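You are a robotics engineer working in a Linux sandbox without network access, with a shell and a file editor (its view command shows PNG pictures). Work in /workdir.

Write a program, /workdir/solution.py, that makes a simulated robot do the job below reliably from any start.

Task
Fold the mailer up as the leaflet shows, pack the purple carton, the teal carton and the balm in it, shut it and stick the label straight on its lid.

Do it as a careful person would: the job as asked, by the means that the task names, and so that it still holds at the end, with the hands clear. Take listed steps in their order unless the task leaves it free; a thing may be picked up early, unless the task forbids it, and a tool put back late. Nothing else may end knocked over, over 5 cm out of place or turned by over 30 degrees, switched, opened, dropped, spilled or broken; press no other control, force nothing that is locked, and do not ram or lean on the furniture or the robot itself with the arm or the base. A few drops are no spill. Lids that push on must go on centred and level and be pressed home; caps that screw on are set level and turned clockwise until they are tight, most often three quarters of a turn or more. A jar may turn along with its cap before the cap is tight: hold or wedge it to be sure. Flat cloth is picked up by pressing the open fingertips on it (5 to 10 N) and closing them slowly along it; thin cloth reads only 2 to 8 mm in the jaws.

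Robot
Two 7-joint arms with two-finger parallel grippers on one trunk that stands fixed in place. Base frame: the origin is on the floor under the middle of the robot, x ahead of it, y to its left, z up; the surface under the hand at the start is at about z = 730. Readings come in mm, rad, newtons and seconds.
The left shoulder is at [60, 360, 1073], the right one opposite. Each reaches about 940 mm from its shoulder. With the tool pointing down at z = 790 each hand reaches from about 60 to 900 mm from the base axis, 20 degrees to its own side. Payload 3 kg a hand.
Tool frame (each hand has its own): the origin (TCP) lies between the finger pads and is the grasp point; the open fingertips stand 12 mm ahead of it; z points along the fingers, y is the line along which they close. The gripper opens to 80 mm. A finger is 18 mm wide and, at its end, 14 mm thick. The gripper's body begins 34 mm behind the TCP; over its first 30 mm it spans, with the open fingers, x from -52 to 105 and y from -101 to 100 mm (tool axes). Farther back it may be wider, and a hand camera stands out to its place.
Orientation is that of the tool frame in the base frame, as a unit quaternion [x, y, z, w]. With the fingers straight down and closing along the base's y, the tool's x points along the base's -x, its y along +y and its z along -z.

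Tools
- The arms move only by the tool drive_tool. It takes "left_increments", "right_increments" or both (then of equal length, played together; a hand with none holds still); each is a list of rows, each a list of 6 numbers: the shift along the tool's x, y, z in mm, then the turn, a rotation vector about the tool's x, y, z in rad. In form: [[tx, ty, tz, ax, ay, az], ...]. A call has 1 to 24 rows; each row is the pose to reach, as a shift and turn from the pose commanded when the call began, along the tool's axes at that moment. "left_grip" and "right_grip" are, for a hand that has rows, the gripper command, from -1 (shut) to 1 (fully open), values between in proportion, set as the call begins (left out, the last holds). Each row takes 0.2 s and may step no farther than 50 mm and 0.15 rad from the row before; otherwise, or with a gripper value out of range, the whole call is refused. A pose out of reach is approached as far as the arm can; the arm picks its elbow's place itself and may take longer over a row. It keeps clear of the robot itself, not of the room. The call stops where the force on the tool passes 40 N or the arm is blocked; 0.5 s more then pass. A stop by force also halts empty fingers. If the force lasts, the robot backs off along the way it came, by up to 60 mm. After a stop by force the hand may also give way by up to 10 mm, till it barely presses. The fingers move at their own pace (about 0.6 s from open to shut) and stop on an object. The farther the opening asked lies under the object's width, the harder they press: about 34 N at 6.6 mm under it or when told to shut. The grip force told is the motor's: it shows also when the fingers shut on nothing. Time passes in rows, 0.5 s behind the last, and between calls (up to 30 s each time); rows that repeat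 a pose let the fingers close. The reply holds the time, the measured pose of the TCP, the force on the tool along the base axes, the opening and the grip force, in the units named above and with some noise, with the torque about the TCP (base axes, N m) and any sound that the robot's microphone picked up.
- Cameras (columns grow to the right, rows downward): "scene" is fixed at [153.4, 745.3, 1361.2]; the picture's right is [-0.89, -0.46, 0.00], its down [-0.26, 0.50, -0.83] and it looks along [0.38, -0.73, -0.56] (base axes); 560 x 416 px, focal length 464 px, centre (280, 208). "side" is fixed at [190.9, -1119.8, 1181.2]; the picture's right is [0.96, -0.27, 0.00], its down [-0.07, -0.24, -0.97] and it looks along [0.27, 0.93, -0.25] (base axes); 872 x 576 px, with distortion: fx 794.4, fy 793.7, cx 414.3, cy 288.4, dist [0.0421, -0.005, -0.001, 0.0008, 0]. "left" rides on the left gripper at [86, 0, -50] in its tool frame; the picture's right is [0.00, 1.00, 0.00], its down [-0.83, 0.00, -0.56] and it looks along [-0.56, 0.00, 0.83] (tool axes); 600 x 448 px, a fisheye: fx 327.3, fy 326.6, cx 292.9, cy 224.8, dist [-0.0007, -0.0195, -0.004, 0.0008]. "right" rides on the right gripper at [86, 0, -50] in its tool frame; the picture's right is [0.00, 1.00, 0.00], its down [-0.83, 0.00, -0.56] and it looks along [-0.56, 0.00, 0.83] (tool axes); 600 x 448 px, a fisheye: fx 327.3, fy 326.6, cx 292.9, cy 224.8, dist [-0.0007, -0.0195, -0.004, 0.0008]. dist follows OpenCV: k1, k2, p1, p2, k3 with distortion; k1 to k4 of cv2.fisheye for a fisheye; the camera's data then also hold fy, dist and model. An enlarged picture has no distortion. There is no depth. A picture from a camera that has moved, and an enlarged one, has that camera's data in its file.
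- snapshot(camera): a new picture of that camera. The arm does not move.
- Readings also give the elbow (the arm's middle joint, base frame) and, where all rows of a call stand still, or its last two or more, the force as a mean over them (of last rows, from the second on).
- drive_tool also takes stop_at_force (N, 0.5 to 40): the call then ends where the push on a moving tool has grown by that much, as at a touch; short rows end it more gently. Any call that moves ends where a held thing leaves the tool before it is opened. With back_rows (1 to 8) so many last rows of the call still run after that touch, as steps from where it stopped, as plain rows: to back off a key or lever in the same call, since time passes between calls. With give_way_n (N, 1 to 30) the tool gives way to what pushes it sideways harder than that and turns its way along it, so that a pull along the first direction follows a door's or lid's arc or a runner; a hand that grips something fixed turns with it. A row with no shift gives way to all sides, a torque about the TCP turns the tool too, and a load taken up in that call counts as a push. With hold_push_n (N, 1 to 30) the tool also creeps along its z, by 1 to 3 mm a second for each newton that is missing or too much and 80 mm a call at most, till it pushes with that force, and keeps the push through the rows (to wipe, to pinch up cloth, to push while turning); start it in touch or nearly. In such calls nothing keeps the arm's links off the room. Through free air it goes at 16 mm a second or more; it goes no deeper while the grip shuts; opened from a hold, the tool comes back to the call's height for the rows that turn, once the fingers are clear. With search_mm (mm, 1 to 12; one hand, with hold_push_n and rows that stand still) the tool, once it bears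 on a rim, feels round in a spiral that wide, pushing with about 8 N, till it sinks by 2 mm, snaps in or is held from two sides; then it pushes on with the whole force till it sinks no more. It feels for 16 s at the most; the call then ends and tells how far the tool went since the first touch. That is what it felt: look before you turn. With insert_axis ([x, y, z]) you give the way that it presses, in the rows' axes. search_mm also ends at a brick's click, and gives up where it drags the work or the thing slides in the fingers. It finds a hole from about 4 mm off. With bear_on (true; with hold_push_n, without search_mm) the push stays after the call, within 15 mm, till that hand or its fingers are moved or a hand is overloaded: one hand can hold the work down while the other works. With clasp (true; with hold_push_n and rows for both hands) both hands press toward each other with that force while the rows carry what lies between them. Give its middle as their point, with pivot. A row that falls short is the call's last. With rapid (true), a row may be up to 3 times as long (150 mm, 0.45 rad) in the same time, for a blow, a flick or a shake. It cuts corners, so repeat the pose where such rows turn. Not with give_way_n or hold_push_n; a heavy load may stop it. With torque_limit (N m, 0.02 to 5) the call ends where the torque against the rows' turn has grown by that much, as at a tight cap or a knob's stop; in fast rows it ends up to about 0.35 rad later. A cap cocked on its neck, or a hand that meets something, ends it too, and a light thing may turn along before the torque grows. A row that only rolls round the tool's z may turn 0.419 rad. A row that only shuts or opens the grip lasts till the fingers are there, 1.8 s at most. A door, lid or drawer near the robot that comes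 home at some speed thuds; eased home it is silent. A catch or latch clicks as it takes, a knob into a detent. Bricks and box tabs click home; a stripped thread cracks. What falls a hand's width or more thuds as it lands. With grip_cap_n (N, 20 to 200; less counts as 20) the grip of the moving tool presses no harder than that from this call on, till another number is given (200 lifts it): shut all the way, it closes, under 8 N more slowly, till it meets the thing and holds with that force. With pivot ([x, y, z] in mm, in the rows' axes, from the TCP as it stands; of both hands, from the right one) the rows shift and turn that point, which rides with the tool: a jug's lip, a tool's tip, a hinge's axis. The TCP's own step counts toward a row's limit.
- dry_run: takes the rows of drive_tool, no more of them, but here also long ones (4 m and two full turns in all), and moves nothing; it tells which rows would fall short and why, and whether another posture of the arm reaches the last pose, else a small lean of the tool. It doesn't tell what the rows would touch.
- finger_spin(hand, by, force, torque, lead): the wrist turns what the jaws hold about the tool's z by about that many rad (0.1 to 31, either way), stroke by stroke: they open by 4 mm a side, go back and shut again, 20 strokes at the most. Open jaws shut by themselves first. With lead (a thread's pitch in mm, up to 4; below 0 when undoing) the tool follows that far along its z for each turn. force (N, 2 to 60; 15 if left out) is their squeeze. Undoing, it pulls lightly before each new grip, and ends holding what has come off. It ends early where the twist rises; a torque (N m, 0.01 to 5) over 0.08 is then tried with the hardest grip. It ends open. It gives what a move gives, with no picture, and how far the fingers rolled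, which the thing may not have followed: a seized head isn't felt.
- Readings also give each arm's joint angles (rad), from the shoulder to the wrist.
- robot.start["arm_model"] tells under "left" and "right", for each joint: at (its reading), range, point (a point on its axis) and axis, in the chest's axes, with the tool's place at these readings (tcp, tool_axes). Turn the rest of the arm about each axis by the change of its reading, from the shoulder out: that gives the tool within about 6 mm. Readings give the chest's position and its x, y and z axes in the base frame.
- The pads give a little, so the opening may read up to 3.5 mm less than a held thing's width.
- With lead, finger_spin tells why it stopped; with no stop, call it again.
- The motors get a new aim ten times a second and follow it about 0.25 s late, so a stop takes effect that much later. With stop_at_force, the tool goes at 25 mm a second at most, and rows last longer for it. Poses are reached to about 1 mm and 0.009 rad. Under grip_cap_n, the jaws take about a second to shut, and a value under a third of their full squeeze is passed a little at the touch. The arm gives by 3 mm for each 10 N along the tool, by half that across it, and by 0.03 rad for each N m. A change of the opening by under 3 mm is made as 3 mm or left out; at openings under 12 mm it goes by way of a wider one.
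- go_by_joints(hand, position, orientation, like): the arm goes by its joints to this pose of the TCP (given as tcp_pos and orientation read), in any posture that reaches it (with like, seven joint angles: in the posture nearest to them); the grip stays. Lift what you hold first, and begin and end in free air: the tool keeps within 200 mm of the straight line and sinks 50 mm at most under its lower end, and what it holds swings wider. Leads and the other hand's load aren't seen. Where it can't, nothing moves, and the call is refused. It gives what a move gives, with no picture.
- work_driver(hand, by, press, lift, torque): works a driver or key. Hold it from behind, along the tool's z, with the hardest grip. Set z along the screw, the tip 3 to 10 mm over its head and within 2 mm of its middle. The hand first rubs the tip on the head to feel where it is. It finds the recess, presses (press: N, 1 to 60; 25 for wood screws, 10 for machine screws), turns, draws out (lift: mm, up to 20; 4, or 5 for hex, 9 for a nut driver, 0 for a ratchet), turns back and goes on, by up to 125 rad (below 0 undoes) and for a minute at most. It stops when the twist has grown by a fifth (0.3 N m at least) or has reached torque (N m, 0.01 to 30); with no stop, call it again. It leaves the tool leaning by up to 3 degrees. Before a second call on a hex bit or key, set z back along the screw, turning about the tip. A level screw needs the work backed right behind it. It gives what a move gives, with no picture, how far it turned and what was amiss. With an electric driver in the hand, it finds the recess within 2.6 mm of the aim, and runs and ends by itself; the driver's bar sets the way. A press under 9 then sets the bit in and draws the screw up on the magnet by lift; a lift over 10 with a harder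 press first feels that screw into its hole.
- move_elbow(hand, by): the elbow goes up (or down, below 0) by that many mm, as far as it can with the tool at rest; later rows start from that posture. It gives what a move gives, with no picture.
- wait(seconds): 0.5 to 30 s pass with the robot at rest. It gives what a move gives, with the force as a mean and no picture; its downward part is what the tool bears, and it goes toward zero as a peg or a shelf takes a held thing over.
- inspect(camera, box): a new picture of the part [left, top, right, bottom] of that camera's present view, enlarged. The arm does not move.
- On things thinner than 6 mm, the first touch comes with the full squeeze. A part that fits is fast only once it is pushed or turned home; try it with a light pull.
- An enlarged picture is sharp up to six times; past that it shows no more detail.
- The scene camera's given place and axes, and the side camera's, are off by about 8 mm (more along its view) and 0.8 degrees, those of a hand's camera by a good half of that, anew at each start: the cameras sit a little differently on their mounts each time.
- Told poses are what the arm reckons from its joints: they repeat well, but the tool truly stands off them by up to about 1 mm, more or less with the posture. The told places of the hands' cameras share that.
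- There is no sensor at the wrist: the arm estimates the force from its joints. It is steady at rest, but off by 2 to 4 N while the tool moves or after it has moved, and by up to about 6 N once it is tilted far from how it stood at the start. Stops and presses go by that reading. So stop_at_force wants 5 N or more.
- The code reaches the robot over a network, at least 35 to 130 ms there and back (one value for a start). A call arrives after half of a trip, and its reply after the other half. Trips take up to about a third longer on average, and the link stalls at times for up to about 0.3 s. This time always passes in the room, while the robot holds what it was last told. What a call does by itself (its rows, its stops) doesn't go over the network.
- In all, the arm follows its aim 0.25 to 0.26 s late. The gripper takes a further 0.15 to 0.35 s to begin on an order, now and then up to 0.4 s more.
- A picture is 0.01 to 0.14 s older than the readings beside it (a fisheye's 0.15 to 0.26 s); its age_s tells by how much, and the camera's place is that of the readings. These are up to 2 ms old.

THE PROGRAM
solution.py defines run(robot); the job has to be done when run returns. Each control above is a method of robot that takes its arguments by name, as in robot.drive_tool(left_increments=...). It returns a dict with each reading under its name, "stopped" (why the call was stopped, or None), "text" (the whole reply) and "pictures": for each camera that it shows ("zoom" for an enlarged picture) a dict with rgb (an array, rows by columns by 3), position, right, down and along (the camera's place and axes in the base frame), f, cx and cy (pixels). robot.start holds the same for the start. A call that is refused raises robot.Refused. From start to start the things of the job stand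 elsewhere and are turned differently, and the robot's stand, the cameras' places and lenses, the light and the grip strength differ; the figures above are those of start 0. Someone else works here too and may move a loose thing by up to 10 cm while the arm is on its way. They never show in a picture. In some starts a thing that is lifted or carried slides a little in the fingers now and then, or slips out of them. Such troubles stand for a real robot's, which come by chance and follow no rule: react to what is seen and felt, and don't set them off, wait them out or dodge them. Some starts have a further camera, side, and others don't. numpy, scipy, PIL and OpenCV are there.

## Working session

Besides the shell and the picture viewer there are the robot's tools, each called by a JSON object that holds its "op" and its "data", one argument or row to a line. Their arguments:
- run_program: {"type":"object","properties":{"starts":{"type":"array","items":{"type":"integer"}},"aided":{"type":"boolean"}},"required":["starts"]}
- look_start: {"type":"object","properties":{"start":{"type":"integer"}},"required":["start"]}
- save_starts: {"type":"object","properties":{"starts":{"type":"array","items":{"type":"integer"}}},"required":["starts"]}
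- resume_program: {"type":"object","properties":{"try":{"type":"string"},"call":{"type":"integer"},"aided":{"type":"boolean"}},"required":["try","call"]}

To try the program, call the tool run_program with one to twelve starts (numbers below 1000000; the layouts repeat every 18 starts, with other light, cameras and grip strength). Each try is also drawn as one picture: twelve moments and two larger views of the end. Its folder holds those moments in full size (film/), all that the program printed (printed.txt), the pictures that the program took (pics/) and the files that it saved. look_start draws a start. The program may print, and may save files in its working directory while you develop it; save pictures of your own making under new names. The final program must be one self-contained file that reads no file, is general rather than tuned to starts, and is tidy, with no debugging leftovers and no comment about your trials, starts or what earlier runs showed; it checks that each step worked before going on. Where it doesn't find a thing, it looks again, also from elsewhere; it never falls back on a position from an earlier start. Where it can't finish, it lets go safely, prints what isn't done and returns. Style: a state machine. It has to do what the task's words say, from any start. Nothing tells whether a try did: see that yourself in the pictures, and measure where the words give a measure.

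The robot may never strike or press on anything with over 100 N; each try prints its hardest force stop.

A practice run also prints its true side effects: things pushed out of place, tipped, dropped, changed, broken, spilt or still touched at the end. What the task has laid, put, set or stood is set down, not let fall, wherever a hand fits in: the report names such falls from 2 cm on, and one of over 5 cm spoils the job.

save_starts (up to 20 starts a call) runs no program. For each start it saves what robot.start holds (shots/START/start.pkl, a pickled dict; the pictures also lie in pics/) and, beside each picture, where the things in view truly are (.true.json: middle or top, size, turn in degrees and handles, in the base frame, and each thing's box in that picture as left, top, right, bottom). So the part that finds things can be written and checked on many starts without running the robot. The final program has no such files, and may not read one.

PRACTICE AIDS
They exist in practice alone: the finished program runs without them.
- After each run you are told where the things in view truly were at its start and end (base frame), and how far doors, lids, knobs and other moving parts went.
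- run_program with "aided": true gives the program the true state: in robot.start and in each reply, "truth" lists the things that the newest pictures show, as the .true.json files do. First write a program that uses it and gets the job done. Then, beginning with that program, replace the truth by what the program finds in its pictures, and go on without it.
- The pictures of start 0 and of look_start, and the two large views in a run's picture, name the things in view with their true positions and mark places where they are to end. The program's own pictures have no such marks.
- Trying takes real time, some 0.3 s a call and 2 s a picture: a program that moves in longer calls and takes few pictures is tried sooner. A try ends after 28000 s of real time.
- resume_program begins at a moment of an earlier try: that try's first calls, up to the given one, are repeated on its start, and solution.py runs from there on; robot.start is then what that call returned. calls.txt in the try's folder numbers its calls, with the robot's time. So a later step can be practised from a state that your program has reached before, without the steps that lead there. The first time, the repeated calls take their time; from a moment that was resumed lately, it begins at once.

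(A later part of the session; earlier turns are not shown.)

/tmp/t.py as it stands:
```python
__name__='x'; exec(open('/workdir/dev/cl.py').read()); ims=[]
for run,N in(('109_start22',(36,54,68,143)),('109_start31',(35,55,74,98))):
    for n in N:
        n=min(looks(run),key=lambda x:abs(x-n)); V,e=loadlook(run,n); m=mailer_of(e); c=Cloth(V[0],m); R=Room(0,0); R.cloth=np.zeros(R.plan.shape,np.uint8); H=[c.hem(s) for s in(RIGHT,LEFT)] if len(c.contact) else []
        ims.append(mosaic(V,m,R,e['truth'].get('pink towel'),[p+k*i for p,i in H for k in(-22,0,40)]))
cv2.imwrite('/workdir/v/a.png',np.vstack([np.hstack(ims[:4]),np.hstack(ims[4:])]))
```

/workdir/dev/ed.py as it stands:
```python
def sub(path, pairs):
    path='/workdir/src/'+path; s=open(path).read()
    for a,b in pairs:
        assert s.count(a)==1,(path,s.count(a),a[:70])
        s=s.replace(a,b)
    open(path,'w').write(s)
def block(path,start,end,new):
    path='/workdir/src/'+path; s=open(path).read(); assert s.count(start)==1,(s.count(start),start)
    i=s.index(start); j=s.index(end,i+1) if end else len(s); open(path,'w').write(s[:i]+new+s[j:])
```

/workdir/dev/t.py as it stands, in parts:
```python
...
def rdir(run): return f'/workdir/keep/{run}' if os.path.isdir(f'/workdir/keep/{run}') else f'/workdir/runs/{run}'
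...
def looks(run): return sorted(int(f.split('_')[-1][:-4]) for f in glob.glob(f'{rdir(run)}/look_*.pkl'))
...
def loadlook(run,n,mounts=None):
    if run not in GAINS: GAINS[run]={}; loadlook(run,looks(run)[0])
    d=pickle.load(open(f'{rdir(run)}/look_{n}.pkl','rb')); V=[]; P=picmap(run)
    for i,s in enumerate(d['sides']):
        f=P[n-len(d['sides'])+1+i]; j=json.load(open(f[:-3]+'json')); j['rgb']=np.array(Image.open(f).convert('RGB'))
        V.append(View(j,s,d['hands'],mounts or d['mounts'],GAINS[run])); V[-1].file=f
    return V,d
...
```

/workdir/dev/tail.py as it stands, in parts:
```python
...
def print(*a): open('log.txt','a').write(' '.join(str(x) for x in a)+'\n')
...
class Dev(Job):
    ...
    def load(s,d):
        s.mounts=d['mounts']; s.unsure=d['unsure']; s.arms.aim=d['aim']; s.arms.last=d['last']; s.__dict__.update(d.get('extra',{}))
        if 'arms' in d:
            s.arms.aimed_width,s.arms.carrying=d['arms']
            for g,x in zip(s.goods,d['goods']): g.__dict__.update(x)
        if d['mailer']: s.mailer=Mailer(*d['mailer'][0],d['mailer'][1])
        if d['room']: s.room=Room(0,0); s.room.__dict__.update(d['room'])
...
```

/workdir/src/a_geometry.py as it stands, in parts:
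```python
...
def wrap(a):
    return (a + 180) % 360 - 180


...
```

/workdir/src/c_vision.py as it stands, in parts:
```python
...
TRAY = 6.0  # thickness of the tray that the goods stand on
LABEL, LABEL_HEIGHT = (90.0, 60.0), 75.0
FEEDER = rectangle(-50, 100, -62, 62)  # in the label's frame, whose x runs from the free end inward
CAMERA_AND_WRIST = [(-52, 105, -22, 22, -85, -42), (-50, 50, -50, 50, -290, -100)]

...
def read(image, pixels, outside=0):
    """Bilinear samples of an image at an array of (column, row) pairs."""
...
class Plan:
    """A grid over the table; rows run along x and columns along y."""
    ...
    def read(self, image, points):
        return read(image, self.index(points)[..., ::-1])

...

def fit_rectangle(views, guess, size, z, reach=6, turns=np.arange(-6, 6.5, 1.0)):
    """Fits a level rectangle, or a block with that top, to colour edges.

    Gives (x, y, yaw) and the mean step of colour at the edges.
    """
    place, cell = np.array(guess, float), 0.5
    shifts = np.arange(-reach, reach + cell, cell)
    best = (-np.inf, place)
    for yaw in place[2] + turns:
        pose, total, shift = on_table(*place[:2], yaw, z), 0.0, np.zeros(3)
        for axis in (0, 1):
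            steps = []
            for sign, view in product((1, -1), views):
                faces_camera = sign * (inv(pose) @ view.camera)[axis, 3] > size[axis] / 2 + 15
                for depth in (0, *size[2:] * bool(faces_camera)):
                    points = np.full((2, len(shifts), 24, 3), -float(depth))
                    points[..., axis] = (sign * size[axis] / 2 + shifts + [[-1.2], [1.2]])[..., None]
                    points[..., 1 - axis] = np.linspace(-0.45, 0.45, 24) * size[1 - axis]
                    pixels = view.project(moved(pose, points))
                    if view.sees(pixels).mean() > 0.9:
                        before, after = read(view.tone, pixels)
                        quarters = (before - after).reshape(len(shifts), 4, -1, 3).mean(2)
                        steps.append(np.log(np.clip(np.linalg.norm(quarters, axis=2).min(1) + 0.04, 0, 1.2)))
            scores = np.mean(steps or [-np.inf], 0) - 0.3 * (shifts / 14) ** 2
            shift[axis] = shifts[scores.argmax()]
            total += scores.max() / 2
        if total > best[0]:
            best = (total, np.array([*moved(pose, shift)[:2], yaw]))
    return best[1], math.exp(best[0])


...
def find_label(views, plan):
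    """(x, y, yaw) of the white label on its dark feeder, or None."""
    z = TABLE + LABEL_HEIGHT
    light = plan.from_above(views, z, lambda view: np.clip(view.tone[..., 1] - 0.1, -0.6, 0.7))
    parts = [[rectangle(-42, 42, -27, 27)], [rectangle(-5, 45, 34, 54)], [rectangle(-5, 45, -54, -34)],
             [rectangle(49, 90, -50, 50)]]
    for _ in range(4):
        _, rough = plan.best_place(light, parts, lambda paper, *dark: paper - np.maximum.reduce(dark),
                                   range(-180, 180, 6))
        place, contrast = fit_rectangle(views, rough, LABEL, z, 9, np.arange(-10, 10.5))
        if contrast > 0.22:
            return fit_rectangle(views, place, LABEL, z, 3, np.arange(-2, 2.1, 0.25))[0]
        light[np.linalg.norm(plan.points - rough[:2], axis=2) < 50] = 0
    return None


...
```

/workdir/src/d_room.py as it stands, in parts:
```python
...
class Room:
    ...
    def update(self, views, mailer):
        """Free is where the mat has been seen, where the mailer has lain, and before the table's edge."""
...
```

```bash
cd /workdir && sed -n 1,180p src/g_job.py; ls runs | tail -40 | tr '\n' ' '; ls keep | tr '\n' ' '; df -h . | tail -1
```

```text
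# ------------------------------------------------------------------------------------ the job

TRIES = 6
PEELINGS = 9
AJAR = 10  # the least opening of the lid that shows in the outline of the box


class Job:
    """The state machine. Each state does one step, checks it and names the state that follows."""

    def __init__(self, robot):
        self.robot, self.arms = robot, Arms(robot)
        self.mounts, self.gains = {s: np.zeros(6) for s in HAND}, {}
        self.mailer = self.room = None
        self.heap = self.clearing = None  # where a cloth at the blank lay, and a place for the blank away from it
        self.goods, self.in_hand = make_goods(), None
        self.unsure = []  # lists of angles that creases may have had since they were last seen
        self.views, self.slant = [], 0

    def run(self, state):
        visits, troubled = Counter(), False
        while state:
            visits[state] += 1
            if visits[state] > TRIES:
                self.give_up(state)
                return
            try:
                if troubled:
                    self.recover(visits[state])
                state, troubled = self.step(state), False
            except Trouble as trouble:
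                troubled = True
                print(f"{state[0]}: {trouble}")

    def step(self, state):
        return getattr(self, state[0])(*state[1:])

    def release(self):
        """Opens the fingers, unless they carry something, and takes the hands up from the work."""
        arms, paths = self.arms, {}
        for s in sorted(HAND, key=lambda s: -arms.pose(s)[2, 3]):
            if arms.pose(s)[2, 3] < TABLE + 195:
                arms.grip(s, max(30, arms.width(s) + 8))
                clear = drawn_back(arms.aim[s], 50)
                paths[s] = [clear, up(clear, max(0, TABLE + 200 - clear[2, 3]))]
        try:
            arms.move(paths, step=25)
        except Trouble:
            for s, path in paths.items():
                try:
                    arms.go(s, path[-1], step=25)
                except Trouble:
                    arms.call("move_elbow", hand=HAND[s], by=300)
                    arms.swing(s, self.aside(s))

    def recover(self, attempt):
        """Lets go and looks at the mailer anew; each attempt begins in another posture."""
        self.release()
        self.arms.usual_roll = ROLLS[(attempt - 1) // 2 % len(ROLLS)]
        if self.room:
            self.observe()
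        self.arms.usual_roll = ROLLS[0]

    def give_up(self, state):
        try:
            if RIGHT in self.arms.carrying:
                self.put_back()
            self.release()
        except Trouble as trouble:
            print(f"The hands could not be drawn back: {trouble}")
        print(f"Not done: {state[0].replace('_', ' ')}, and the steps after it.")

    @staticmethod
    def require(condition, trouble):
        if not condition:
            raise Trouble(trouble)

    # ------------------------------------------------------------------------------ looking

    def pictures(self, sides=(LEFT, RIGHT)):
        self.arms.rest()
        hands = {s: (self.arms.pose(s), self.arms.width(s)) for s in HAND}
        pictures = {s: self.robot.snapshot(camera=HAND[s])["pictures"][HAND[s]] for s in sides}
        return [View(picture, s, hands, self.mounts, self.gains) for s, picture in pictures.items()]

    def lookout(self, s, yaw=80, side=200, height=260):
        x, y = moved(self.mailer.pose, [40, 0, 0])[:2]
        return put(downward(-yaw * s), TIP, [np.clip(x, 450, 600), y + s * side, TABLE + height])

    @staticmethod
    def aside(s):
        return frame([480, 560 * s, TABLE + 320], downward(-50 * s))

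    def withdraw(self, **where):
        """Takes both hands up and apart, to where they look at the mailer from its sides."""
        arms, paths = self.arms, {}
        for s in sorted(HAND, key=lambda s: -arms.aim[s][2, 3]):
            goal = self.lookout(s, **where)
            if arms.twisted(s, 1.2):
                arms.go(s, arms.over(s, goal)[0])
                arms.swing(s, goal)
            path = arms.over(s, goal)[:-1]
            paths[s] = path[1:] if arms.aim[s][2, 3] > TABLE + 190 else path
        arms.move(paths, 80)
        for s in HAND:
            if arms.twisted(s, 0.22):
                arms.swing(s, arms.aim[s])

    def stand_by(self, s):
        """Takes a hand out of the other's way."""
        if apart(self.arms.aim[s], self.aside(s))[0] > 20:
            self.arms.go(s, self.arms.over(s, self.aside(s)))

    def slack(self, mailer):
        """How far each crease may be from its last known angle."""
        def lifted(name):
            return any(abs(mailer.angles[crease]) > 4 for crease in lineage(name))

        slack = {name: 6.0 if lifted(name) else 0.7 for name in mailer.angles}
        slack.update({name: 10.0 for choice in self.unsure for name in choice[0]})
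        return slack

    def locate(self, views):
        """The best fit of the mailer to some views; where it is not as expected, it is searched for."""
        def refined(guess):
            guess = best_folds(views, guess, self.unsure)
            return Fit(views, guess, self.slack(guess))

        fit = refined(self.mailer)
        if fit.share < 0.8:
            fit = max(fit, refined(search_mailer(views, self.mailer)), key=lambda f: f.share)
        return fit

    def observe(self):
        """Finds the mailer and its folds anew, from further viewpoints if need be."""
        self.views = []
        for where in ({}, {"yaw": 40, "side": 170, "height": 330}, {"yaw": 110, "side": 240, "height": 240}):
            self.withdraw(**where)
            self.views = self.views[-2:] + self.pictures()
            fit = self.locate(self.views)
            if fit.share > 0.65 and fit.doubt < 1.5:
                self.mailer, self.unsure = fit.mailer, []
                return
        raise Trouble("the mailer is not found")

    def confirm(self):
        """A last look before the hands touch the mailer: it must still lie where it was seen."""
        arms, known = self.arms, self.mailer.place

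        def unmoved(mailer):
            return np.hypot(*(mailer.place - known)[:2]) < 4 and abs(mailer.place[2] - known[2]) < 2.5

        fit = Fit(self.pictures(), self.mailer, self.slack(self.mailer), reaches=(8, 5, 3, 2))
        if sum(fit.expected.values()) < 25 or fit.share > 0.45 and unmoved(fit.mailer):
            return
        poses, widths = dict(arms.aim), dict(arms.aimed_width)
        self.observe()
        self.require(unmoved(self.mailer), "the mailer has been moved")
        arms.both(lambda s: arms.over(s, poses[s]), widths)

    def hover(self, poses, width=None, **options):
        """Brings hands from above to poses near the mailer, and makes sure that it is still there."""
        self.arms.move({s: self.arms.over(s, pose) for s, pose in poses.items()}, width, **options)
        self.confirm()

    def pinch(self, s):
        self.arms.grip(s, 0)
        self.require(self.arms.width(s) < 14, "the fingers do not close on the board")

    def angle(self, *crease):
        return self.mailer.angles[crease if len(crease) > 1 else crease[0]]

    def expect(self, angles, *choices):
        self.mailer = self.mailer.copy(angles=angles)
        self.unsure += choices

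    # ------------------------------------------------------------------------------- states

    def survey(self):
116_start101 116_start103 116_start112 116_start119 116_start121 116_start130 116_start137 116_start139 117_start101 117_start103 117_start119 117_start121 117_start139 117_start148 117_start155 117_start157 118_start101 118_start103 118_start119 118_start121 118_start139 118_start148 118_start155 118_start157 119_start163 119_start164 119_start166 119_start169 119_start173 119_start175 119_start176 119_start179 120_start165 120_start167 120_start168 120_start171 120_start172 120_start175 120_start191 120_start193 080_start10 080_start11 080_start4 080_start9 089_start12 089_start13 089_start15 089_start2 089_start4 089_start5 089_start7 089_start8 097_start10 097_start16 097_start5 097_start8 105_start11 105_start13 105_start4 109_start22 109_start29 109_start31 /dev/vda        252G  8.7G   73G  11% /
```

```bash
cd /workdir && for r in 120_start167 120_start165 119_start163; do grep -c "snapshot\|inspect" runs/$r/calls.txt; ls runs/$r/pics/*.png | grep -v 000_ | wc -l; done; tail -22 runs/120_start167/calls.txt; grep -n rect runs/120_start167/moves.txt | tail -20; grep -n "  rect" runs/1{19,20}*/moves.txt | grep -v "start167" | awk -F: '{print $1,$3}' | tail -5
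```

```text
129
129
118
118
124
124
515 852.1 s wait
516 852.2 s snapshot
517 853.5 s snapshot
518 853.5 s snapshot
519 858.1 s drive_tool
520 860.6 s go_by_joints
521 861.7 s wait
522 861.7 s snapshot
523 861.8 s snapshot
524 865.4 s drive_tool
525 868.7 s go_by_joints
526 873.4 s drive_tool
527 874.5 s wait
528 874.5 s snapshot
529 875.8 s snapshot
530 875.8 s snapshot
531 876.6 s drive_tool
532 882.3 s drive_tool
533 883.1 s drive_tool
534 884.1 s drive_tool
535 884.1 s snapshot
536 884.2 s snapshot
314:   rect [607.7 -187.4 72.0] 0.75
335:   rect [663.8 -204.1 69.0] 0.38
336:   rect [663.8 -204.1 69.0] 0.43
340:   rect [661.1 -204.2 69.0] 0.54
408:   rect [306.9 -257.5 14.0] 0.21
409:   rect [155.0 -304.0 1.0] 0.10
410:   rect [310.0 -346.9 179.0] 0.08
411:   rect [380.0 -413.7 -151.0] 0.05
419:   rect [306.4 -257.6 14.0] 0.21
420:   rect [155.5 -302.6 0.0] 0.11
421:   rect [310.0 -345.1 180.0] 0.08
422:   rect [370.1 -416.2 -157.0] 0.04
431:   rect [306.9 -257.5 14.0] 0.20
432:   rect [154.9 -302.0 1.0] 0.10
433:   rect [309.6 -344.4 179.0] 0.08
434:   rect [381.6 -414.5 -150.0] 0.04
442:   rect [306.5 -258.1 14.0] 0.22
443:   rect [155.0 -302.5 1.0] 0.11
444:   rect [310.0 -346.9 179.0] 0.08
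445:   rect [378.5 -413.3 -153.0] 0.04
runs/120_start193/moves.txt    rect [371.7 -163.8 8.0] 0.34
runs/120_start193/moves.txt    rect [371.7 -164.3 7.0] 0.34
runs/120_start193/moves.txt    rect [373.2 -164.3 3.0] 0.06
runs/120_start193/moves.txt    rect [459.7 134.4 0.3] 0.32
runs/120_start193/moves.txt    rect [460.4 135.5 0.4] 0.31
```

```bash
cd /workdir && python - <<'E'
exec(open('/workdir/dev/ed.py').read())
sub('c_vision.py',[
('''def fit_rectangle(views, guess, size, z, reach=6, turns=np.arange(-6, 6.5, 1.0)):
    """Fits a level rectangle, or a block with that top, to colour edges.

    Gives (x, y, yaw) and the mean step of colour at the edges.
    """
''','''def fit_rectangle(views, guess, size, z, reach=6, turns=np.arange(-6, 6.5, 1.0), overhang=0.0):
    """Fits a level rectangle, or a block with that top, to colour edges; its first `overhang` mm are left out.

    Gives (x, y, yaw) and the mean step of colour at the edges.
    """
'''),
('''            steps = []
            for sign, view in product((1, -1), views):
''','''            steps, along = [], 0.45 * size[1 - axis]
            for sign, view in product((1,) if overhang and not axis else (1, -1), views):
'''),
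('''np.linspace(-0.45, 0.45, 24) * size[1 - axis]''','''np.linspace(overhang * axis - along, along, 24)'''),
('''LABEL, LABEL_HEIGHT = (90.0, 60.0), 75.0
''','''LABEL, LABEL_HEIGHT = (90.0, 60.0), 75.0
FREE_END = 36.0  # so much of the label stands out over the feeder's edge
'''),
('''        place, contrast = fit_rectangle(views, rough, LABEL, z, 9, np.arange(-10, 10.5))
        if contrast > 0.22:
            return fit_rectangle(views, place, LABEL, z, 3, np.arange(-2, 2.1, 0.25))[0]
''','''        place, contrast = fit_rectangle(views, rough, LABEL, z, 9, np.arange(-10, 10.5), FREE_END)
        if contrast > 0.4:
            return fit_rectangle(views, place, LABEL, z, 3, np.arange(-2, 2.1, 0.25), FREE_END)[0]
''')])
E
cat > dev/ltest2.py <<'E'
exec(open('/workdir/dev/t.py').read())
_fr=fit_rectangle; C=[]
def fit_rectangle(*a,**k):
    r=_fr(*a,**k); C.append(round(r[1],2)); return r
def err(p,t): return None if p is None else np.array([*p[:2]-t['centre'][:2],wrap(p[2]-t['yaw']-90)])
def lab(V,t,plan):
    C.clear(); p=find_label(V,plan); return p,f"{err(p,t)} {C}"
for run in sorted(os.path.basename(r) for a in sys.argv[1:] for r in glob.glob(f'/workdir/runs/{a}*')):
    L=looks(run); V=[]; tr={}
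    if len(L)<15: continue
    mo=pickle.load(open(f'{rdir(run)}/look_{L[-1]}.pkl','rb'))['mounts']
    for n in L[:4]: v,d=loadlook(run,n,mo); V+=v; tr.update(d['truth'])
    t=tr['label']; p,o=lab(V,t,Plan(290,900,-500,700,4)); o=f'{run} surv {o}'; took=0
    for n in L[4:]:
        d=pickle.load(open(f'{rdir(run)}/look_{n}.pkl','rb'))
        if list(d['sides'])==[1] and 'label' in d['truth'] and n>300 and took<2:
            took+=1; V,d=loadlook(run,n); t=d['truth']['label']; x,y=t['centre'][:2]; p,s=lab(V,t,Plan(x-200,x+200,y-200,y+200,3)); o+=f' | {n} {s}'
            if p is not None: q,c=_fr(V,p,LABEL,805,3,np.arange(-2,2.1,.25)); o+=f' full {err(q,t)} {c:.2f}'
        elif took and list(d['sides'])==[-1]:
            V,d=loadlook(run,n); o+=' gone %.2f'%_fr(V,p,LABEL,805,overhang=FREE_END)[1]
    print(o,flush=True)
E
(python dev/ltest2.py 120 > /tmp/a.txt &  python dev/ltest2.py 119 > /tmp/b.txt; wait); cat /tmp/a.txt /tmp/b.txt
```

```text
120_start165 surv [1.6 2.  0.2] [1.08, 1.1] | 505 [-2.1 -1.5  0.2] [1.2, 1.2] full [-2.6 -1.5 -0.8] 0.44 gone 0.00
120_start167 surv [ 1.7  2.7 -0.5] [1.01, 1.05] | 491 [ 0.9 -1.5 -1. ] [1.2, 1.2] full [-0.8 -1.  -0.5] 0.21 | 503 [ 0.5 -2.1  0.8] [1.18, 1.18] full [-0.8 -1.  -0.2] 0.21
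120_start168 surv [ 1.1  1.1 -0.2] [1.09, 1.11] | 455 [-1.8 -0.5 -1. ] [1.2, 1.2] full [-2.7  0.1  0. ] 0.74 gone 0.05
120_start171 surv [1.1 1.1 0.2] [1.07, 1.1] | 514 [-2.  -1.5 -0.5] [1.2, 1.2] full [-1.  -1.6 -1.2] 0.93 gone 0.07
120_start172 surv [-0.3  0.7  0.2] [0.83, 0.86] | 549 [-2.1 -0.5  0.2] [1.19, 1.2] full [-2.1  0.  -0.8] 0.86 gone 0.07
120_start175 surv [ 1.3  0.9 -0.5] [0.93, 0.97] | 610 [ 1.1 -2.5 -1.5] [1.2, 1.2] full [ 0.4 -1.6  0. ] 0.38 gone 0.07
120_start191 surv [1.1 2.3 0. ] [1.15, 1.16] | 714 [-1.7  0.  -1.2] [1.2, 1.2] full [-1.2  0.2 -2. ] 0.22 gone 0.06
120_start193 surv [ 1.3  0.9 -0.5] [1.11, 1.12] | 604 [-1.  -1.9 -0.8] [1.2, 1.2] full [-0.  -1.8 -1.8] 0.34 gone 0.06
119_start163 surv [ 2.3  0.2 -0.5] [1.04, 1.05] | 503 [-1.4  0.1 -1. ] [1.2, 1.2] full [-1.  -0.2 -1.2] 1.02 gone 0.00
119_start164 surv [1.9 1.6 0. ] [0.78, 0.79] | 446 [-0.6 -2.3 -1. ] [1.2, 1.2] full [ 0.2 -1.8 -0.8] 0.37 gone 0.07
119_start166 surv [ 0.3 -0.1 -0.2] [1.09, 1.1] | 586 [-2.  -2.  -1.2] [1.2, 1.2] full [-2. -2. -1.] 1.07 gone 0.06
119_start169 surv [2.1 0.9 0. ] [0.84, 0.86] | 443 [-1.6 -0.3 -0.2] [1.2, 1.2] full [-1.1 -0.6 -1.2] 0.97 gone 0.07
119_start173 surv [ 0.6  2.1 -0.5] [1.07, 1.09] | 653 [-1.7 -0.9 -1. ] [1.19, 1.2] full [-0.2 -0.4 -0.8] 0.33 gone 0.05
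119_start175 surv [ 1.2  1.4 -0.5] [0.98, 1.01]
119_start176 surv [ 2.4  0.6 -1. ] [1.09, 1.09] | 503 [-0.9 -1.7 -0.2] [1.2, 1.2] full [ 0.2 -1.4 -1.5] 0.80 gone 0.06
119_start179 surv [0.8 0.9 0.5] [1.0, 1.05] | 457 [-2. -2.  0.] [1.2, 1.2] full [-0.7 -1.3 -0.5] 0.38 gone 0.05
```

```bash
cd /workdir && python - <<'E'
exec(open('/workdir/dev/ed.py').read())
sub('c_vision.py',[
('''                        steps.append(np.log(np.clip(np.linalg.norm(quarters, axis=2).min(1) + 0.04, 0, 1.2)))
''','''                        step = np.linalg.norm(quarters, axis=2).min(1)
                        steps.append(np.log(np.interp(step, [0, 1.16, 3], [0.04, 1.2, 1.5])))
''')])
E
(python dev/ltest2.py 120 > /tmp/a.txt &  python dev/ltest2.py 119 > /tmp/b.txt; wait); cat /tmp/a.txt /tmp/b.txt; cat dev/gtest.py
```

```text
120_start165 surv [1.6 2.  0.2] [1.08, 1.1] | 505 [-1.6 -1.   0.5] [1.27, 1.27] full [-2.6 -1.  -0.8] 0.45 gone 0.00
120_start167 surv [ 1.7  2.7 -0.5] [1.01, 1.05] | 491 [ 0.4 -1.7 -0.2] [1.25, 1.25] full [-0.1 -1.8 -1.8] 0.21 | 503 [ 0.5 -2.1  0. ] [1.21, 1.21] full [-0.1 -1.8 -1.5] 0.21
120_start168 surv [ 1.1  1.1 -0.2] [1.1, 1.12] | 455 [-2.3 -0.4 -0.2] [1.24, 1.24] full [-2.3 -0.4 -1.2] 0.73 gone 0.05
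120_start171 surv [1.1 1.1 0. ] [1.09, 1.11] | 514 [-1.5 -1.5  0. ] [1.25, 1.25] full [-1.  -1.6 -1. ] 0.96 gone 0.07
120_start172 surv [-0.3  0.7  0.2] [0.83, 0.86] | 549 [-2.1 -0.5  0.2] [1.21, 1.22] full [-2.1  0.  -0.8] 0.88 gone 0.07
120_start175 surv [ 1.3  0.9 -0.5] [0.95, 0.99] | 610 [ 0.6 -2.6 -0.5] [1.26, 1.27] full [ 0.4 -1.6 -0.2] 0.38 gone 0.07
120_start191 surv [1.6 2.4 0. ] [1.17, 1.18] | 714 [-1.  -0.3  0. ] [1.26, 1.27] full [-1.  -0.3 -1.2] 0.22 gone 0.06
120_start193 surv [ 1.3  0.9 -0.5] [1.13, 1.15] | 604 [-0.6 -1.3 -0.8] [1.25, 1.26] full [-0.1 -1.2 -0.8] 0.35 gone 0.06
119_start163 surv [ 2.3  0.2 -0.5] [1.04, 1.05] | 503 [-1.  -0.2 -0.8] [1.23, 1.23] full [-1.  -0.2 -1.2] 1.05 gone 0.00
119_start164 surv [1.9 1.6 0. ] [0.78, 0.79] | 446 [ 0.1 -2.5  0.2] [1.27, 1.27] full [ 0.2 -1.8 -0.8] 0.38 gone 0.07
119_start166 surv [ 0.8 -0.3 -0.2] [1.14, 1.15] | 586 [-2.  -2.  -0.5] [1.26, 1.26] full [-2. -2. -1.] 1.09 gone 0.06
119_start169 surv [2.1 0.9 0. ] [0.86, 0.87] | 443 [-0.7 -0.8  0. ] [1.25, 1.25] full [-0.9 -0.1  0.2] 1.03 gone 0.07
119_start173 surv [ 0.7  2.1 -0.2] [1.07, 1.09] | 653 [-0.6 -1.   0. ] [1.27, 1.3] full [-0.7 -0.5 -0.5] 0.35 gone 0.05
119_start175 surv [ 1.2  1.4 -0.5] [0.99, 1.03]
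119_start176 surv [ 2.4  0.6 -1. ] [1.12, 1.12] | 503 [-0.3 -1.3 -0.5] [1.25, 1.26] full [ 0.3 -0.9 -1. ] 0.83 gone 0.06
119_start179 surv [0.8 0.9 0.5] [1.01, 1.06] | 457 [-1.1 -1.5  0. ] [1.3, 1.3] full [-0.7 -1.3 -0.2] 0.40 gone 0.05
exec(open('/workdir/dev/goods.py').read())
E=[];t0=time.time();rng=np.random.default_rng(0);N=[]
for name,v,tr,m in cases('-r' not in sys.argv):
    for g in make_goods():
        t=tr.get(g.name); close=v.camera[2,3]<TABLE+250; g.contrast=0
        plan=Plan(300,950,-480,350,3)
        inbox=t and np.hypot(*(m.place[:2]-t['centre'][:2]))<90
        if close:
            if not t or np.hypot(*(v.camera[:2,3]-t['centre'][:2]))>120 or inbox: continue
            g.top=t['foot_top_z'][1]; g.score=1
            for k in range(6):
                g.place=np.array([*t['centre'][:2]+rng.uniform(20,100)*heading(rng.uniform(0,360)),t['yaw']]); g.shows(v,7)
                if min(np.hypot(*(g.place[:2]-tr[o.name]['centre'][:2])) for o in make_goods() if o.name in tr)>12: N.append(g.contrast)
            g.place=np.array([*t['centre'][:2],t['yaw']])+rng.uniform(-2,2,3); ok=g.shows(v,7)
        else: ok=g.find(v,plan,m)
        sc='%.2f c%.2f'%(g.score,g.contrast)
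        if not t or inbox:
            if ok: print('FALSE',name,g.name,sc,g.place)
            continue
        if not visible(v,t):
            if ok and np.hypot(*(g.place[:2]-t['centre'][:2]))>40: print('FALSE2',name,g.name,sc,g.place,t['centre'])
            continue
        if not ok: print('MISS',name,g.name,sc,end='; '); continue
        e=moved(inv(on_table(*t['centre'][:2],t['yaw'])),[*g.place[:2],0])[:2]; a=(g.place[2]-t['yaw']+90)%180-90
        E.append((':' in name,close,*e,a,g.score,g.contrast))
        lim=(3,3) if ':' in name else (15,12)
        if abs(e[0])>lim[0] or abs(e[1])>lim[1] or abs(a)>4 or abs(g.top-t['foot_top_z'][1])>2: print('OFF',name,close,g.name,sc,e,'%.1f'%a,g.top,t['foot_top_z'])
E=np.array(E)
for k,sel in(('start',E[:,0]==0),('far',(E[:,0]==1)&(E[:,1]==0)),('close',E[:,1]==1)):
    if sel.any(): print('\n',k,sel.sum(),'mean',E[sel,2:5].mean(0),'sd',E[sel,2:5].std(0),'min score %.2f'%E[sel,5].min(),'contrast',100*np.percentile(E[sel,6],[0,5,50,100]))
print('neg',100*np.percentile(N,[0,25,50,75,90,100]),time.time()-t0)
```

```bash
cd /workdir && sed -n '/def approach/,/def take_label/p' src/g_job.py; cat src/e_arms.py
```

```text
    def approach(self, good):
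        """Looks for one of the goods, brings the hand over it and makes sure that it is still there."""
        arms, plan, y = self.arms, Plan(self.room.edge, 950, -480, 350, 3), self.mailer.place[1] - 310
        for x, yaw in ((680, 0), (680, 120), (560, -50), (720, 60), (480, 30)):
            arms.go(RIGHT, arms.over(RIGHT, frame([x, y, TABLE + 290], downward(yaw))), 80)
            if good.find(*self.pictures([RIGHT]), plan, self.mailer):
                arms.go(RIGHT, arms.over(RIGHT, up(self.grasp(good), 100), TABLE + 170), 42, grip_cap_n=20)
                if good.shows(*self.pictures([RIGHT]), 8):
                    return
        raise Trouble(f"the {good.name} is not found")

    def packed(self, good):
        """Looks into the box, if need be from a second side, as a top may glare."""
        arms = self.arms
        for yaw, v in ((0, 0), (70, -40)):
            arms.go(RIGHT, arms.over(RIGHT, self.mailer.pose @ put(downward(yaw), TIP, [10, v, 195])), 80)
            if good.share_in(*self.pictures([RIGHT]), self.mailer) > 0.35:
                return True
        return False

    @staticmethod
    def grasp(good):
        return put(downward((good.place[2] + 60) % 180 - 60), TIP, [*good.place[:2], good.top - GRASP_DEPTH])

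    def pick(self, number):
        """Takes one of the goods by its sides and lifts it, unless it lies in the box."""
        arms, good = self.arms, self.goods[number]
        self.stand_by(LEFT)
        if good.lifted and self.packed(good):
            return ("pick", number + 1) if good is not self.goods[-1] else ("make_room", "shutting", "crease_tuck")
        self.approach(good)
        grasp = self.grasp(good)
        overlap = overlap_with_box(inv(self.mailer.pose) @ grasp)
        if 0 < overlap < 130:
            self.slide_box(self.mailer.place + (0, overlap + 10, 0))
            return ("pick", number)
        arms.go(RIGHT, arms.over(RIGHT, up(grasp, 25), TABLE + 100))
        arms.go(RIGHT, grasp, step=10)
        arms.grip(RIGHT, 0)
        self.require(abs(arms.width(RIGHT) - good.size[1]) < 6, f"the {good.name} is not in the fingers")
        good.lifted, self.in_hand = True, good
        arms.carrying.add(RIGHT)
        return ("lay_in", number)

    def lay_in(self, number):
        """Carries the held thing round the open lid and sets it down in its berth."""
        arms, good = self.arms, self.goods[number]
        if RIGHT in arms.carrying and arms.width(RIGHT) > 15:
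            berth, beside = (self.mailer.pose @ put(downward(0), TIP, place)
                             for place in ([3, good.berth, 23.5], [10, -165, 110]))
            arms.go(RIGHT, arms.over(RIGHT, beside, TABLE + 122) + [up(berth, 87)], step=30)
            self.confirm()
            arms.go(RIGHT, up(berth, 30), step=25)
            arms.go(RIGHT, berth, step=10, stop_at_force=12)
        arms.carrying.clear()
        arms.grip(RIGHT, 33)
        arms.go(RIGHT, up(arms.aim[RIGHT], 70))
        return ("pick", number)

    def put_back(self):
        arms, grasp = self.arms, self.grasp(self.in_hand)
        arms.go(RIGHT, arms.over(RIGHT, up(grasp, 20)))
        arms.go(RIGHT, grasp, step=10)
        arms.carrying.clear()

    def opening(self):
        return 180 - self.angle("back") - self.angle("lid")

    def hold_box(self, other, width):
        """The right hand pinches the right side wall while the left comes to a pose."""
        arms, hold = self.arms, self.mailer.pose @ put(downward(0, -20), TIP, [-38, -94.7, 40])
        self.hover({RIGHT: drawn_back(hold, 80), LEFT: other}, {RIGHT: 30, LEFT: width}, grip_cap_n=200)
        arms.go(RIGHT, hold, step=15)
        self.pinch(RIGHT)
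        arms.go(RIGHT, up(hold, -2))

    def crease_tuck(self):
        """Lifts the lid by its tuck flap, pinches the flap and bends it over."""
        self.observe()
        if self.angle("tuck") > 50:
            return ("shut_lid",)
        arms, box, gap, v = self.arms, self.mailer.pose, 56, 40

        def far(point, lean):
            return box @ lid_finger(point, v, gap / 2, lean)

        def ramp(opening, lean):
            return far(on_tuck(opening, 0, 56) - 15 * lid_way(90 + lean), lean)

        def pinch(opening, fold):
            return box @ lid_finger(on_tuck(opening, fold, 35, 0), v, 0, opening - fold - 90)

        self.hold_box(far((250, 170), 10), gap)
        arms.go(LEFT, far((250, 100), 25))
        self.expect({"tuck": 71, "lid": -73}, sweep_of("lid", -100, -40), sweep_of("tuck", 0, 90, 15))
        lifting = [ramp(*p) for p in ((183, 28), (170, 30), (160, 34), (150, 38))]
        arms.go(LEFT, [far((248, 45), 28), *lifting, pinch(131, 0)], step=12)
        self.pinch(LEFT)
        arms.go(LEFT, [pinch(*p) for p in ((138, 15), (146, 32), (154, 50), (162, 70))], step=12, turn=0.1)
        self.step_aside(RIGHT, 26)
        arms.go(LEFT, [pinch(*p) for p in ((168, 90), (173, 108), (176, 126))], step=12, turn=0.1)
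        arms.wait(3)
        arms.go(LEFT, [pinch(168, 100), pinch(160, 75)], step=12)
        arms.grip(LEFT, 30)
        arms.go(LEFT, drawn_back(arms.aim[LEFT], 50))
        self.observe()
        self.require(self.angle("tuck") > 50, "the tuck flap is not creased")
        return ("shut_lid",)

    def shut_lid(self):
        """Brings the lid over by its tuck flap, steers the flap behind the front wall and presses the lid home."""
        if self.opening() < 25:
            return ("press_lid", "take_label")
        arms, box = self.arms, self.mailer.pose

        def behind(opening, fold, v=40.0):
            return box @ lid_finger(on_tuck(opening, fold, 44), v, -20 - FINGER)

        def hooked(opening, fold, v, gap=40):
            return box @ lid_finger(on_tuck(opening, fold, 31), v, -gap / 2)

        def astride(opening, fold, on_flap, on_top):
            flap, top = on_tuck(opening, fold, on_flap), on_lid(opening, on_top)
            return box @ lid_finger((flap + top) / 2, 32, 0, -bearing(top - flap)), np.linalg.norm(top - flap)

        def pressing(opening, gap):
            return box @ lid_finger(on_lid(opening, 62), 32, gap / 2)

        opening, fold = self.opening(), self.angle("tuck")
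        if opening > 104:
            start = min(opening + 4, 170)
            self.hold_box(up(behind(start, 55), 60), 40)
            arms.go(LEFT, behind(start, 55), step=15)
            path = ((168, 72), (165, 85), (160, 94), (153, 102), (145, 102), (130, 102), (115, 102), (103, 102))
            pushing = [behind(*p) for p in path if p[0] < start]
            arms.go(LEFT, pushing + [hooked(101, 102, 40), hooked(90, 102, 40)], step=10)
            self.step_aside(RIGHT, 26)
        else:
            start = hooked(opening + 2, fold - 10, 36)
            self.hover({LEFT: up(start, 50), RIGHT: self.lookout(RIGHT, side=280)}, {LEFT: 40})
            arms.go(LEFT, start, step=10)
        self.expect({"lid": 90, "back": 90, "tuck": 89}, sweep_of("lid", -90, 90), sweep_of("tuck", 60, 100))
        path = ((85, 101, 40), (78, 96, 37), (70, 90, 34), (62, 86, 32))
        arms.go(LEFT, [hooked(*p) for p in path if p[0] < opening] or arms.aim[LEFT], step=10)
        stop = box @ put(spin((1, 0, 0), 24) @ downward(180, 38), [-9, 0, 12], [64, -33, 40])
        beside = [frame(box[:3, :3] @ shift) @ stop for shift in ((25, -190, 90), (25, -60, 35), (13, 0, 2))]
        away = box @ frame([110, -270, 230], downward(130))
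        arms.swing(RIGHT, away)
        arms.go(RIGHT, beside, 80)
        arms.go(RIGHT, stop, step=5)
        arms.go(LEFT, [hooked(min(60, opening), 96, 32, 44), hooked(min(55, opening), 104, 32, 44)], 44, step=10)
        for shape in ((50, 110, 34, 38), (40, 116, 34, 48), (33, 118, 34, 55), (26, 118, 32, 60), (19, 114, 29, 62)):
            pose, gap = astride(*shape)
            arms.go(LEFT, pose, gap, step=5)
        arms.go(LEFT, pressing(17, gap + 14), gap + 14, step=5)
        arms.go(LEFT, [pressing(a, 80) for a in (17, 16, 14, 10, 5, 0, -2, -4)], 80, step=4)
        arms.wait(3)
        arms.go(LEFT, pressing(3, 80), step=2)
        arms.go(LEFT, up(arms.aim[LEFT], 120))
        arms.go(RIGHT, beside[::-1] + [away])
        self.observe()
        self.require(self.opening() < AJAR, "the lid does not stay shut")
        return ("take_label",)

    def press_lid(self, *then):
        """Presses a lid home that stands ajar."""
        if self.opening() >= AJAR:
            arms, box = self.arms, self.mailer.pose
            path = [box @ lid_finger(on_lid(a, 25), 40, 0) for a in (self.opening() + 10, 0, -3)]
            self.hover({LEFT: up(path[0], 40)}, 0)
            arms.go(LEFT, path, step=4)
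            arms.wait(3)
            arms.go(LEFT, path[::-1], step=4)
            self.expect({"lid": 90, "back": 90}, sweep_of("lid", 40, 90))
            self.observe()
            self.require(self.opening() < AJAR, "the lid does not stay shut")
        return then

    def take_label(self):

# ------------------------------------------------------------------------------------- moving

STIFFNESS = 2.2  # N for each mm that an arm gives
SHOULDER = {s: np.array([60.0, 360.0 * s]) for s in HAND}
ROLLS = (0.25, 0.6, -0.3)  # rolls of the upper arm (rad), the best for keeping the wrists apart first


class Trouble(Exception):
    """A step did not go as planned."""


class Arms:
    """Drives the hands through poses given in the base frame."""

    def __init__(self, robot):
        self.robot, self.last = robot, robot.start
        self.aim = {s: self.pose(s) for s in HAND}
        self.aimed_width = dict.fromkeys(HAND, 80)
        self.carrying, self.usual_roll = set(), ROLLS[0]

    def pose(self, s):
        turn = Rotation.from_quat(self.last[HAND[s] + "_orientation"]).as_matrix()
        return frame(self.last[HAND[s] + "_tcp_pos"], turn)

    def width(self, s):
        return self.last[HAND[s] + "_gripper_width"]

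    def force(self, s):
        return np.array(self.last[HAND[s] + "_ft_force"])

    def call(self, tool, **arguments):
        try:
            self.last = getattr(self.robot, tool)(**arguments)
        except self.robot.Refused as refusal:
            raise Trouble(f"{tool} was refused: {refusal}") from None

    def wait(self, seconds):
        self.call("wait", seconds=seconds)

    def rest(self):
        """Lets the hands come to rest in free air, and takes up any offset from their aims."""
        self.wait(0.5)
        for s in HAND:
            distance, angle = apart(self.aim[s], self.pose(s))
            if distance > 1.8 or angle > 0.015:
                self.aim[s] = self.pose(s)

    def rows(self, paths, step, turn):
        """Cuts the hands' paths into equally many short steps."""
        paths = {s: [path] if isinstance(path, np.ndarray) else list(path) for s, path in paths.items()}
        rows, previous = [], {s: self.aim[s] for s in paths}
        for k in range(max(map(len, paths.values()), default=0)):
            goal = {s: path[min(k, len(path) - 1)] for s, path in paths.items()}
            gaps = [apart(previous[s], goal[s]) for s in paths]
            n = max(1, *(math.ceil(max(distance / step, angle / turn)) for distance, angle in gaps))
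            rows += [{s: between(previous[s], goal[s], i / n) for s in paths} for i in range(1, n + 1)]
            previous = goal
        return rows

    def increments(self, s, poses):
        changes = [inv(self.aim[s]) @ pose for pose in poses]
        return {HAND[s] + "_increments": [[*map(float, c[:3, 3]), *map(float, rotvec(c[:3, :3]))] for c in changes]}

    def reaches(self, s, poses):
        return "fall short" not in self.robot.dry_run(**self.increments(s, poses))["text"]

    def drive(self, rows, widths, options):
        arguments = dict(options)
        for s in rows[0]:
            arguments.update(self.increments(s, [row[s] for row in rows]))
            if widths.get(s) is not None and s not in self.carrying:
                self.aimed_width[s] = widths[s]
                arguments[HAND[s] + "_grip"] = float(np.clip(widths[s] / 40 - 1, -1, 1))
        self.call("drive_tool", **arguments)
        self.aim.update(rows[-1])

    def move(self, paths, width=None, step=40, turn=0.14, retries=2, **options):
        """Runs one pose or a list of poses for each hand named. An overload is tried again slowly."""
        widths = width if isinstance(width, dict) else dict.fromkeys(paths, width)
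        rows = self.rows(paths, step, turn)
        while rows:
            before, batch = dict(self.aim), rows[:24]
            self.drive(batch, widths, options)
            text = self.last["text"]
            if "out of reach" in text:
                self.aim.update({s: self.pose(s) for s in paths if apart(self.aim[s], self.pose(s))[0] > 12})
                raise Trouble("a pose is out of reach")
            if not self.last["stopped"]:
                rows = rows[24:]
                continue
            overload = "force on the tool passed" in text
            if "left the tool" in text:
                self.carrying.clear()
            self.aim.update({s: self.pose(s) for s in (HAND if overload else paths)})
            if "hold_push_n" in options or "stop_at_force" in options:
                return
            row = re.search(r"row (\d+)", text)
            if not overload or not retries or not row:
                raise Trouble(f"the arm was stopped: {self.last['stopped']}")
            retries -= 1
            for s in HAND:
                if s not in paths and apart(before[s], self.aim[s])[0] > 2:
                    self.move({s: before[s]}, step=4, retries=0)
            done = int(row.group(1))
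            self.move(batch[done - 1], widths, step=3, turn=0.05, retries=0, **options)
            rows = rows[done:]

    def go(self, s, path, width=None, **options):
        self.move({s: path}, width, **options)

    def both(self, path_of, width=None, **options):
        self.move({s: path_of(s) for s in HAND}, width, **options)

    def grip(self, s, width, **options):
        self.go(s, self.aim[s], width, **options)

    def press(self, s, touch, depth):
        """Presses the fingertips down, from the pose at which they just touch."""
        inward = unit(SHOULDER[s] - touch[:2, 3])
        self.go(s, up(touch, 6))
        self.go(s, [touch, frame([*(0.3 * depth * inward), -depth]) @ touch], step=3)

    def pull(self, s, path, limit):
        """Follows a path bit by bit, and ends where a force over a limit lasts."""
        for row in self.rows({s: path}, 18, 0.14):
            self.move(row, step=9)
            if np.linalg.norm(self.force(s)) > limit:
                self.wait(1.5)
                if np.linalg.norm(self.force(s)) > limit:
                    return

    def let_go(self, s, width=30, rise=45):
        self.grip(s, width)
        clear = drawn_back(self.aim[s], 35)
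        self.go(s, [clear, up(clear, rise)])

    def over(self, s, pose, height=TABLE + 200):
        """A path to a pose that keeps above the work on its way."""
        start, end = (up(p, max(0, height - p[2, 3])) for p in (self.aim[s], pose))
        middle = between(start, end, 0.5)
        if abs(twist(start) - twist(end)) > 140:
            middle[:3, :3] = downward((twist(start) + twist(end)) / 2)
        return [start, middle, end, pose]

    def swing(self, s, pose, roll=None):
        """Goes to a pose by the joints, with the elbow up and the upper arm at a roll (rad)."""
        roll = self.usual_roll if roll is None else roll
        swivel = -s * math.radians(bearing(pose[:2, 3] - SHOULDER[s]))
        goal = {"hand": HAND[s], "position": [*map(float, pose[:3, 3])],
                "orientation": [*map(float, Rotation.from_matrix(pose[:3, :3]).as_quat())],
                "like": [swivel - roll, 0, roll, 2.3, 0, 0.9, swivel + s * math.radians(twist(pose))]}
        try:
            self.call("go_by_joints", **goal)
        except Trouble:
            self.go(s, self.over(s, pose))
            self.call("go_by_joints", **goal)
        self.aim[s] = pose if apart(pose, self.pose(s))[0] < 5 else self.pose(s)

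    def roll(self, s):
        return self.last[HAND[s] + "_joint angles"][2]

    def twisted(self, s, limit):
        """Whether the upper arm has crept away from its usual roll."""
        return abs(self.roll(s) - self.usual_roll) > limit
```

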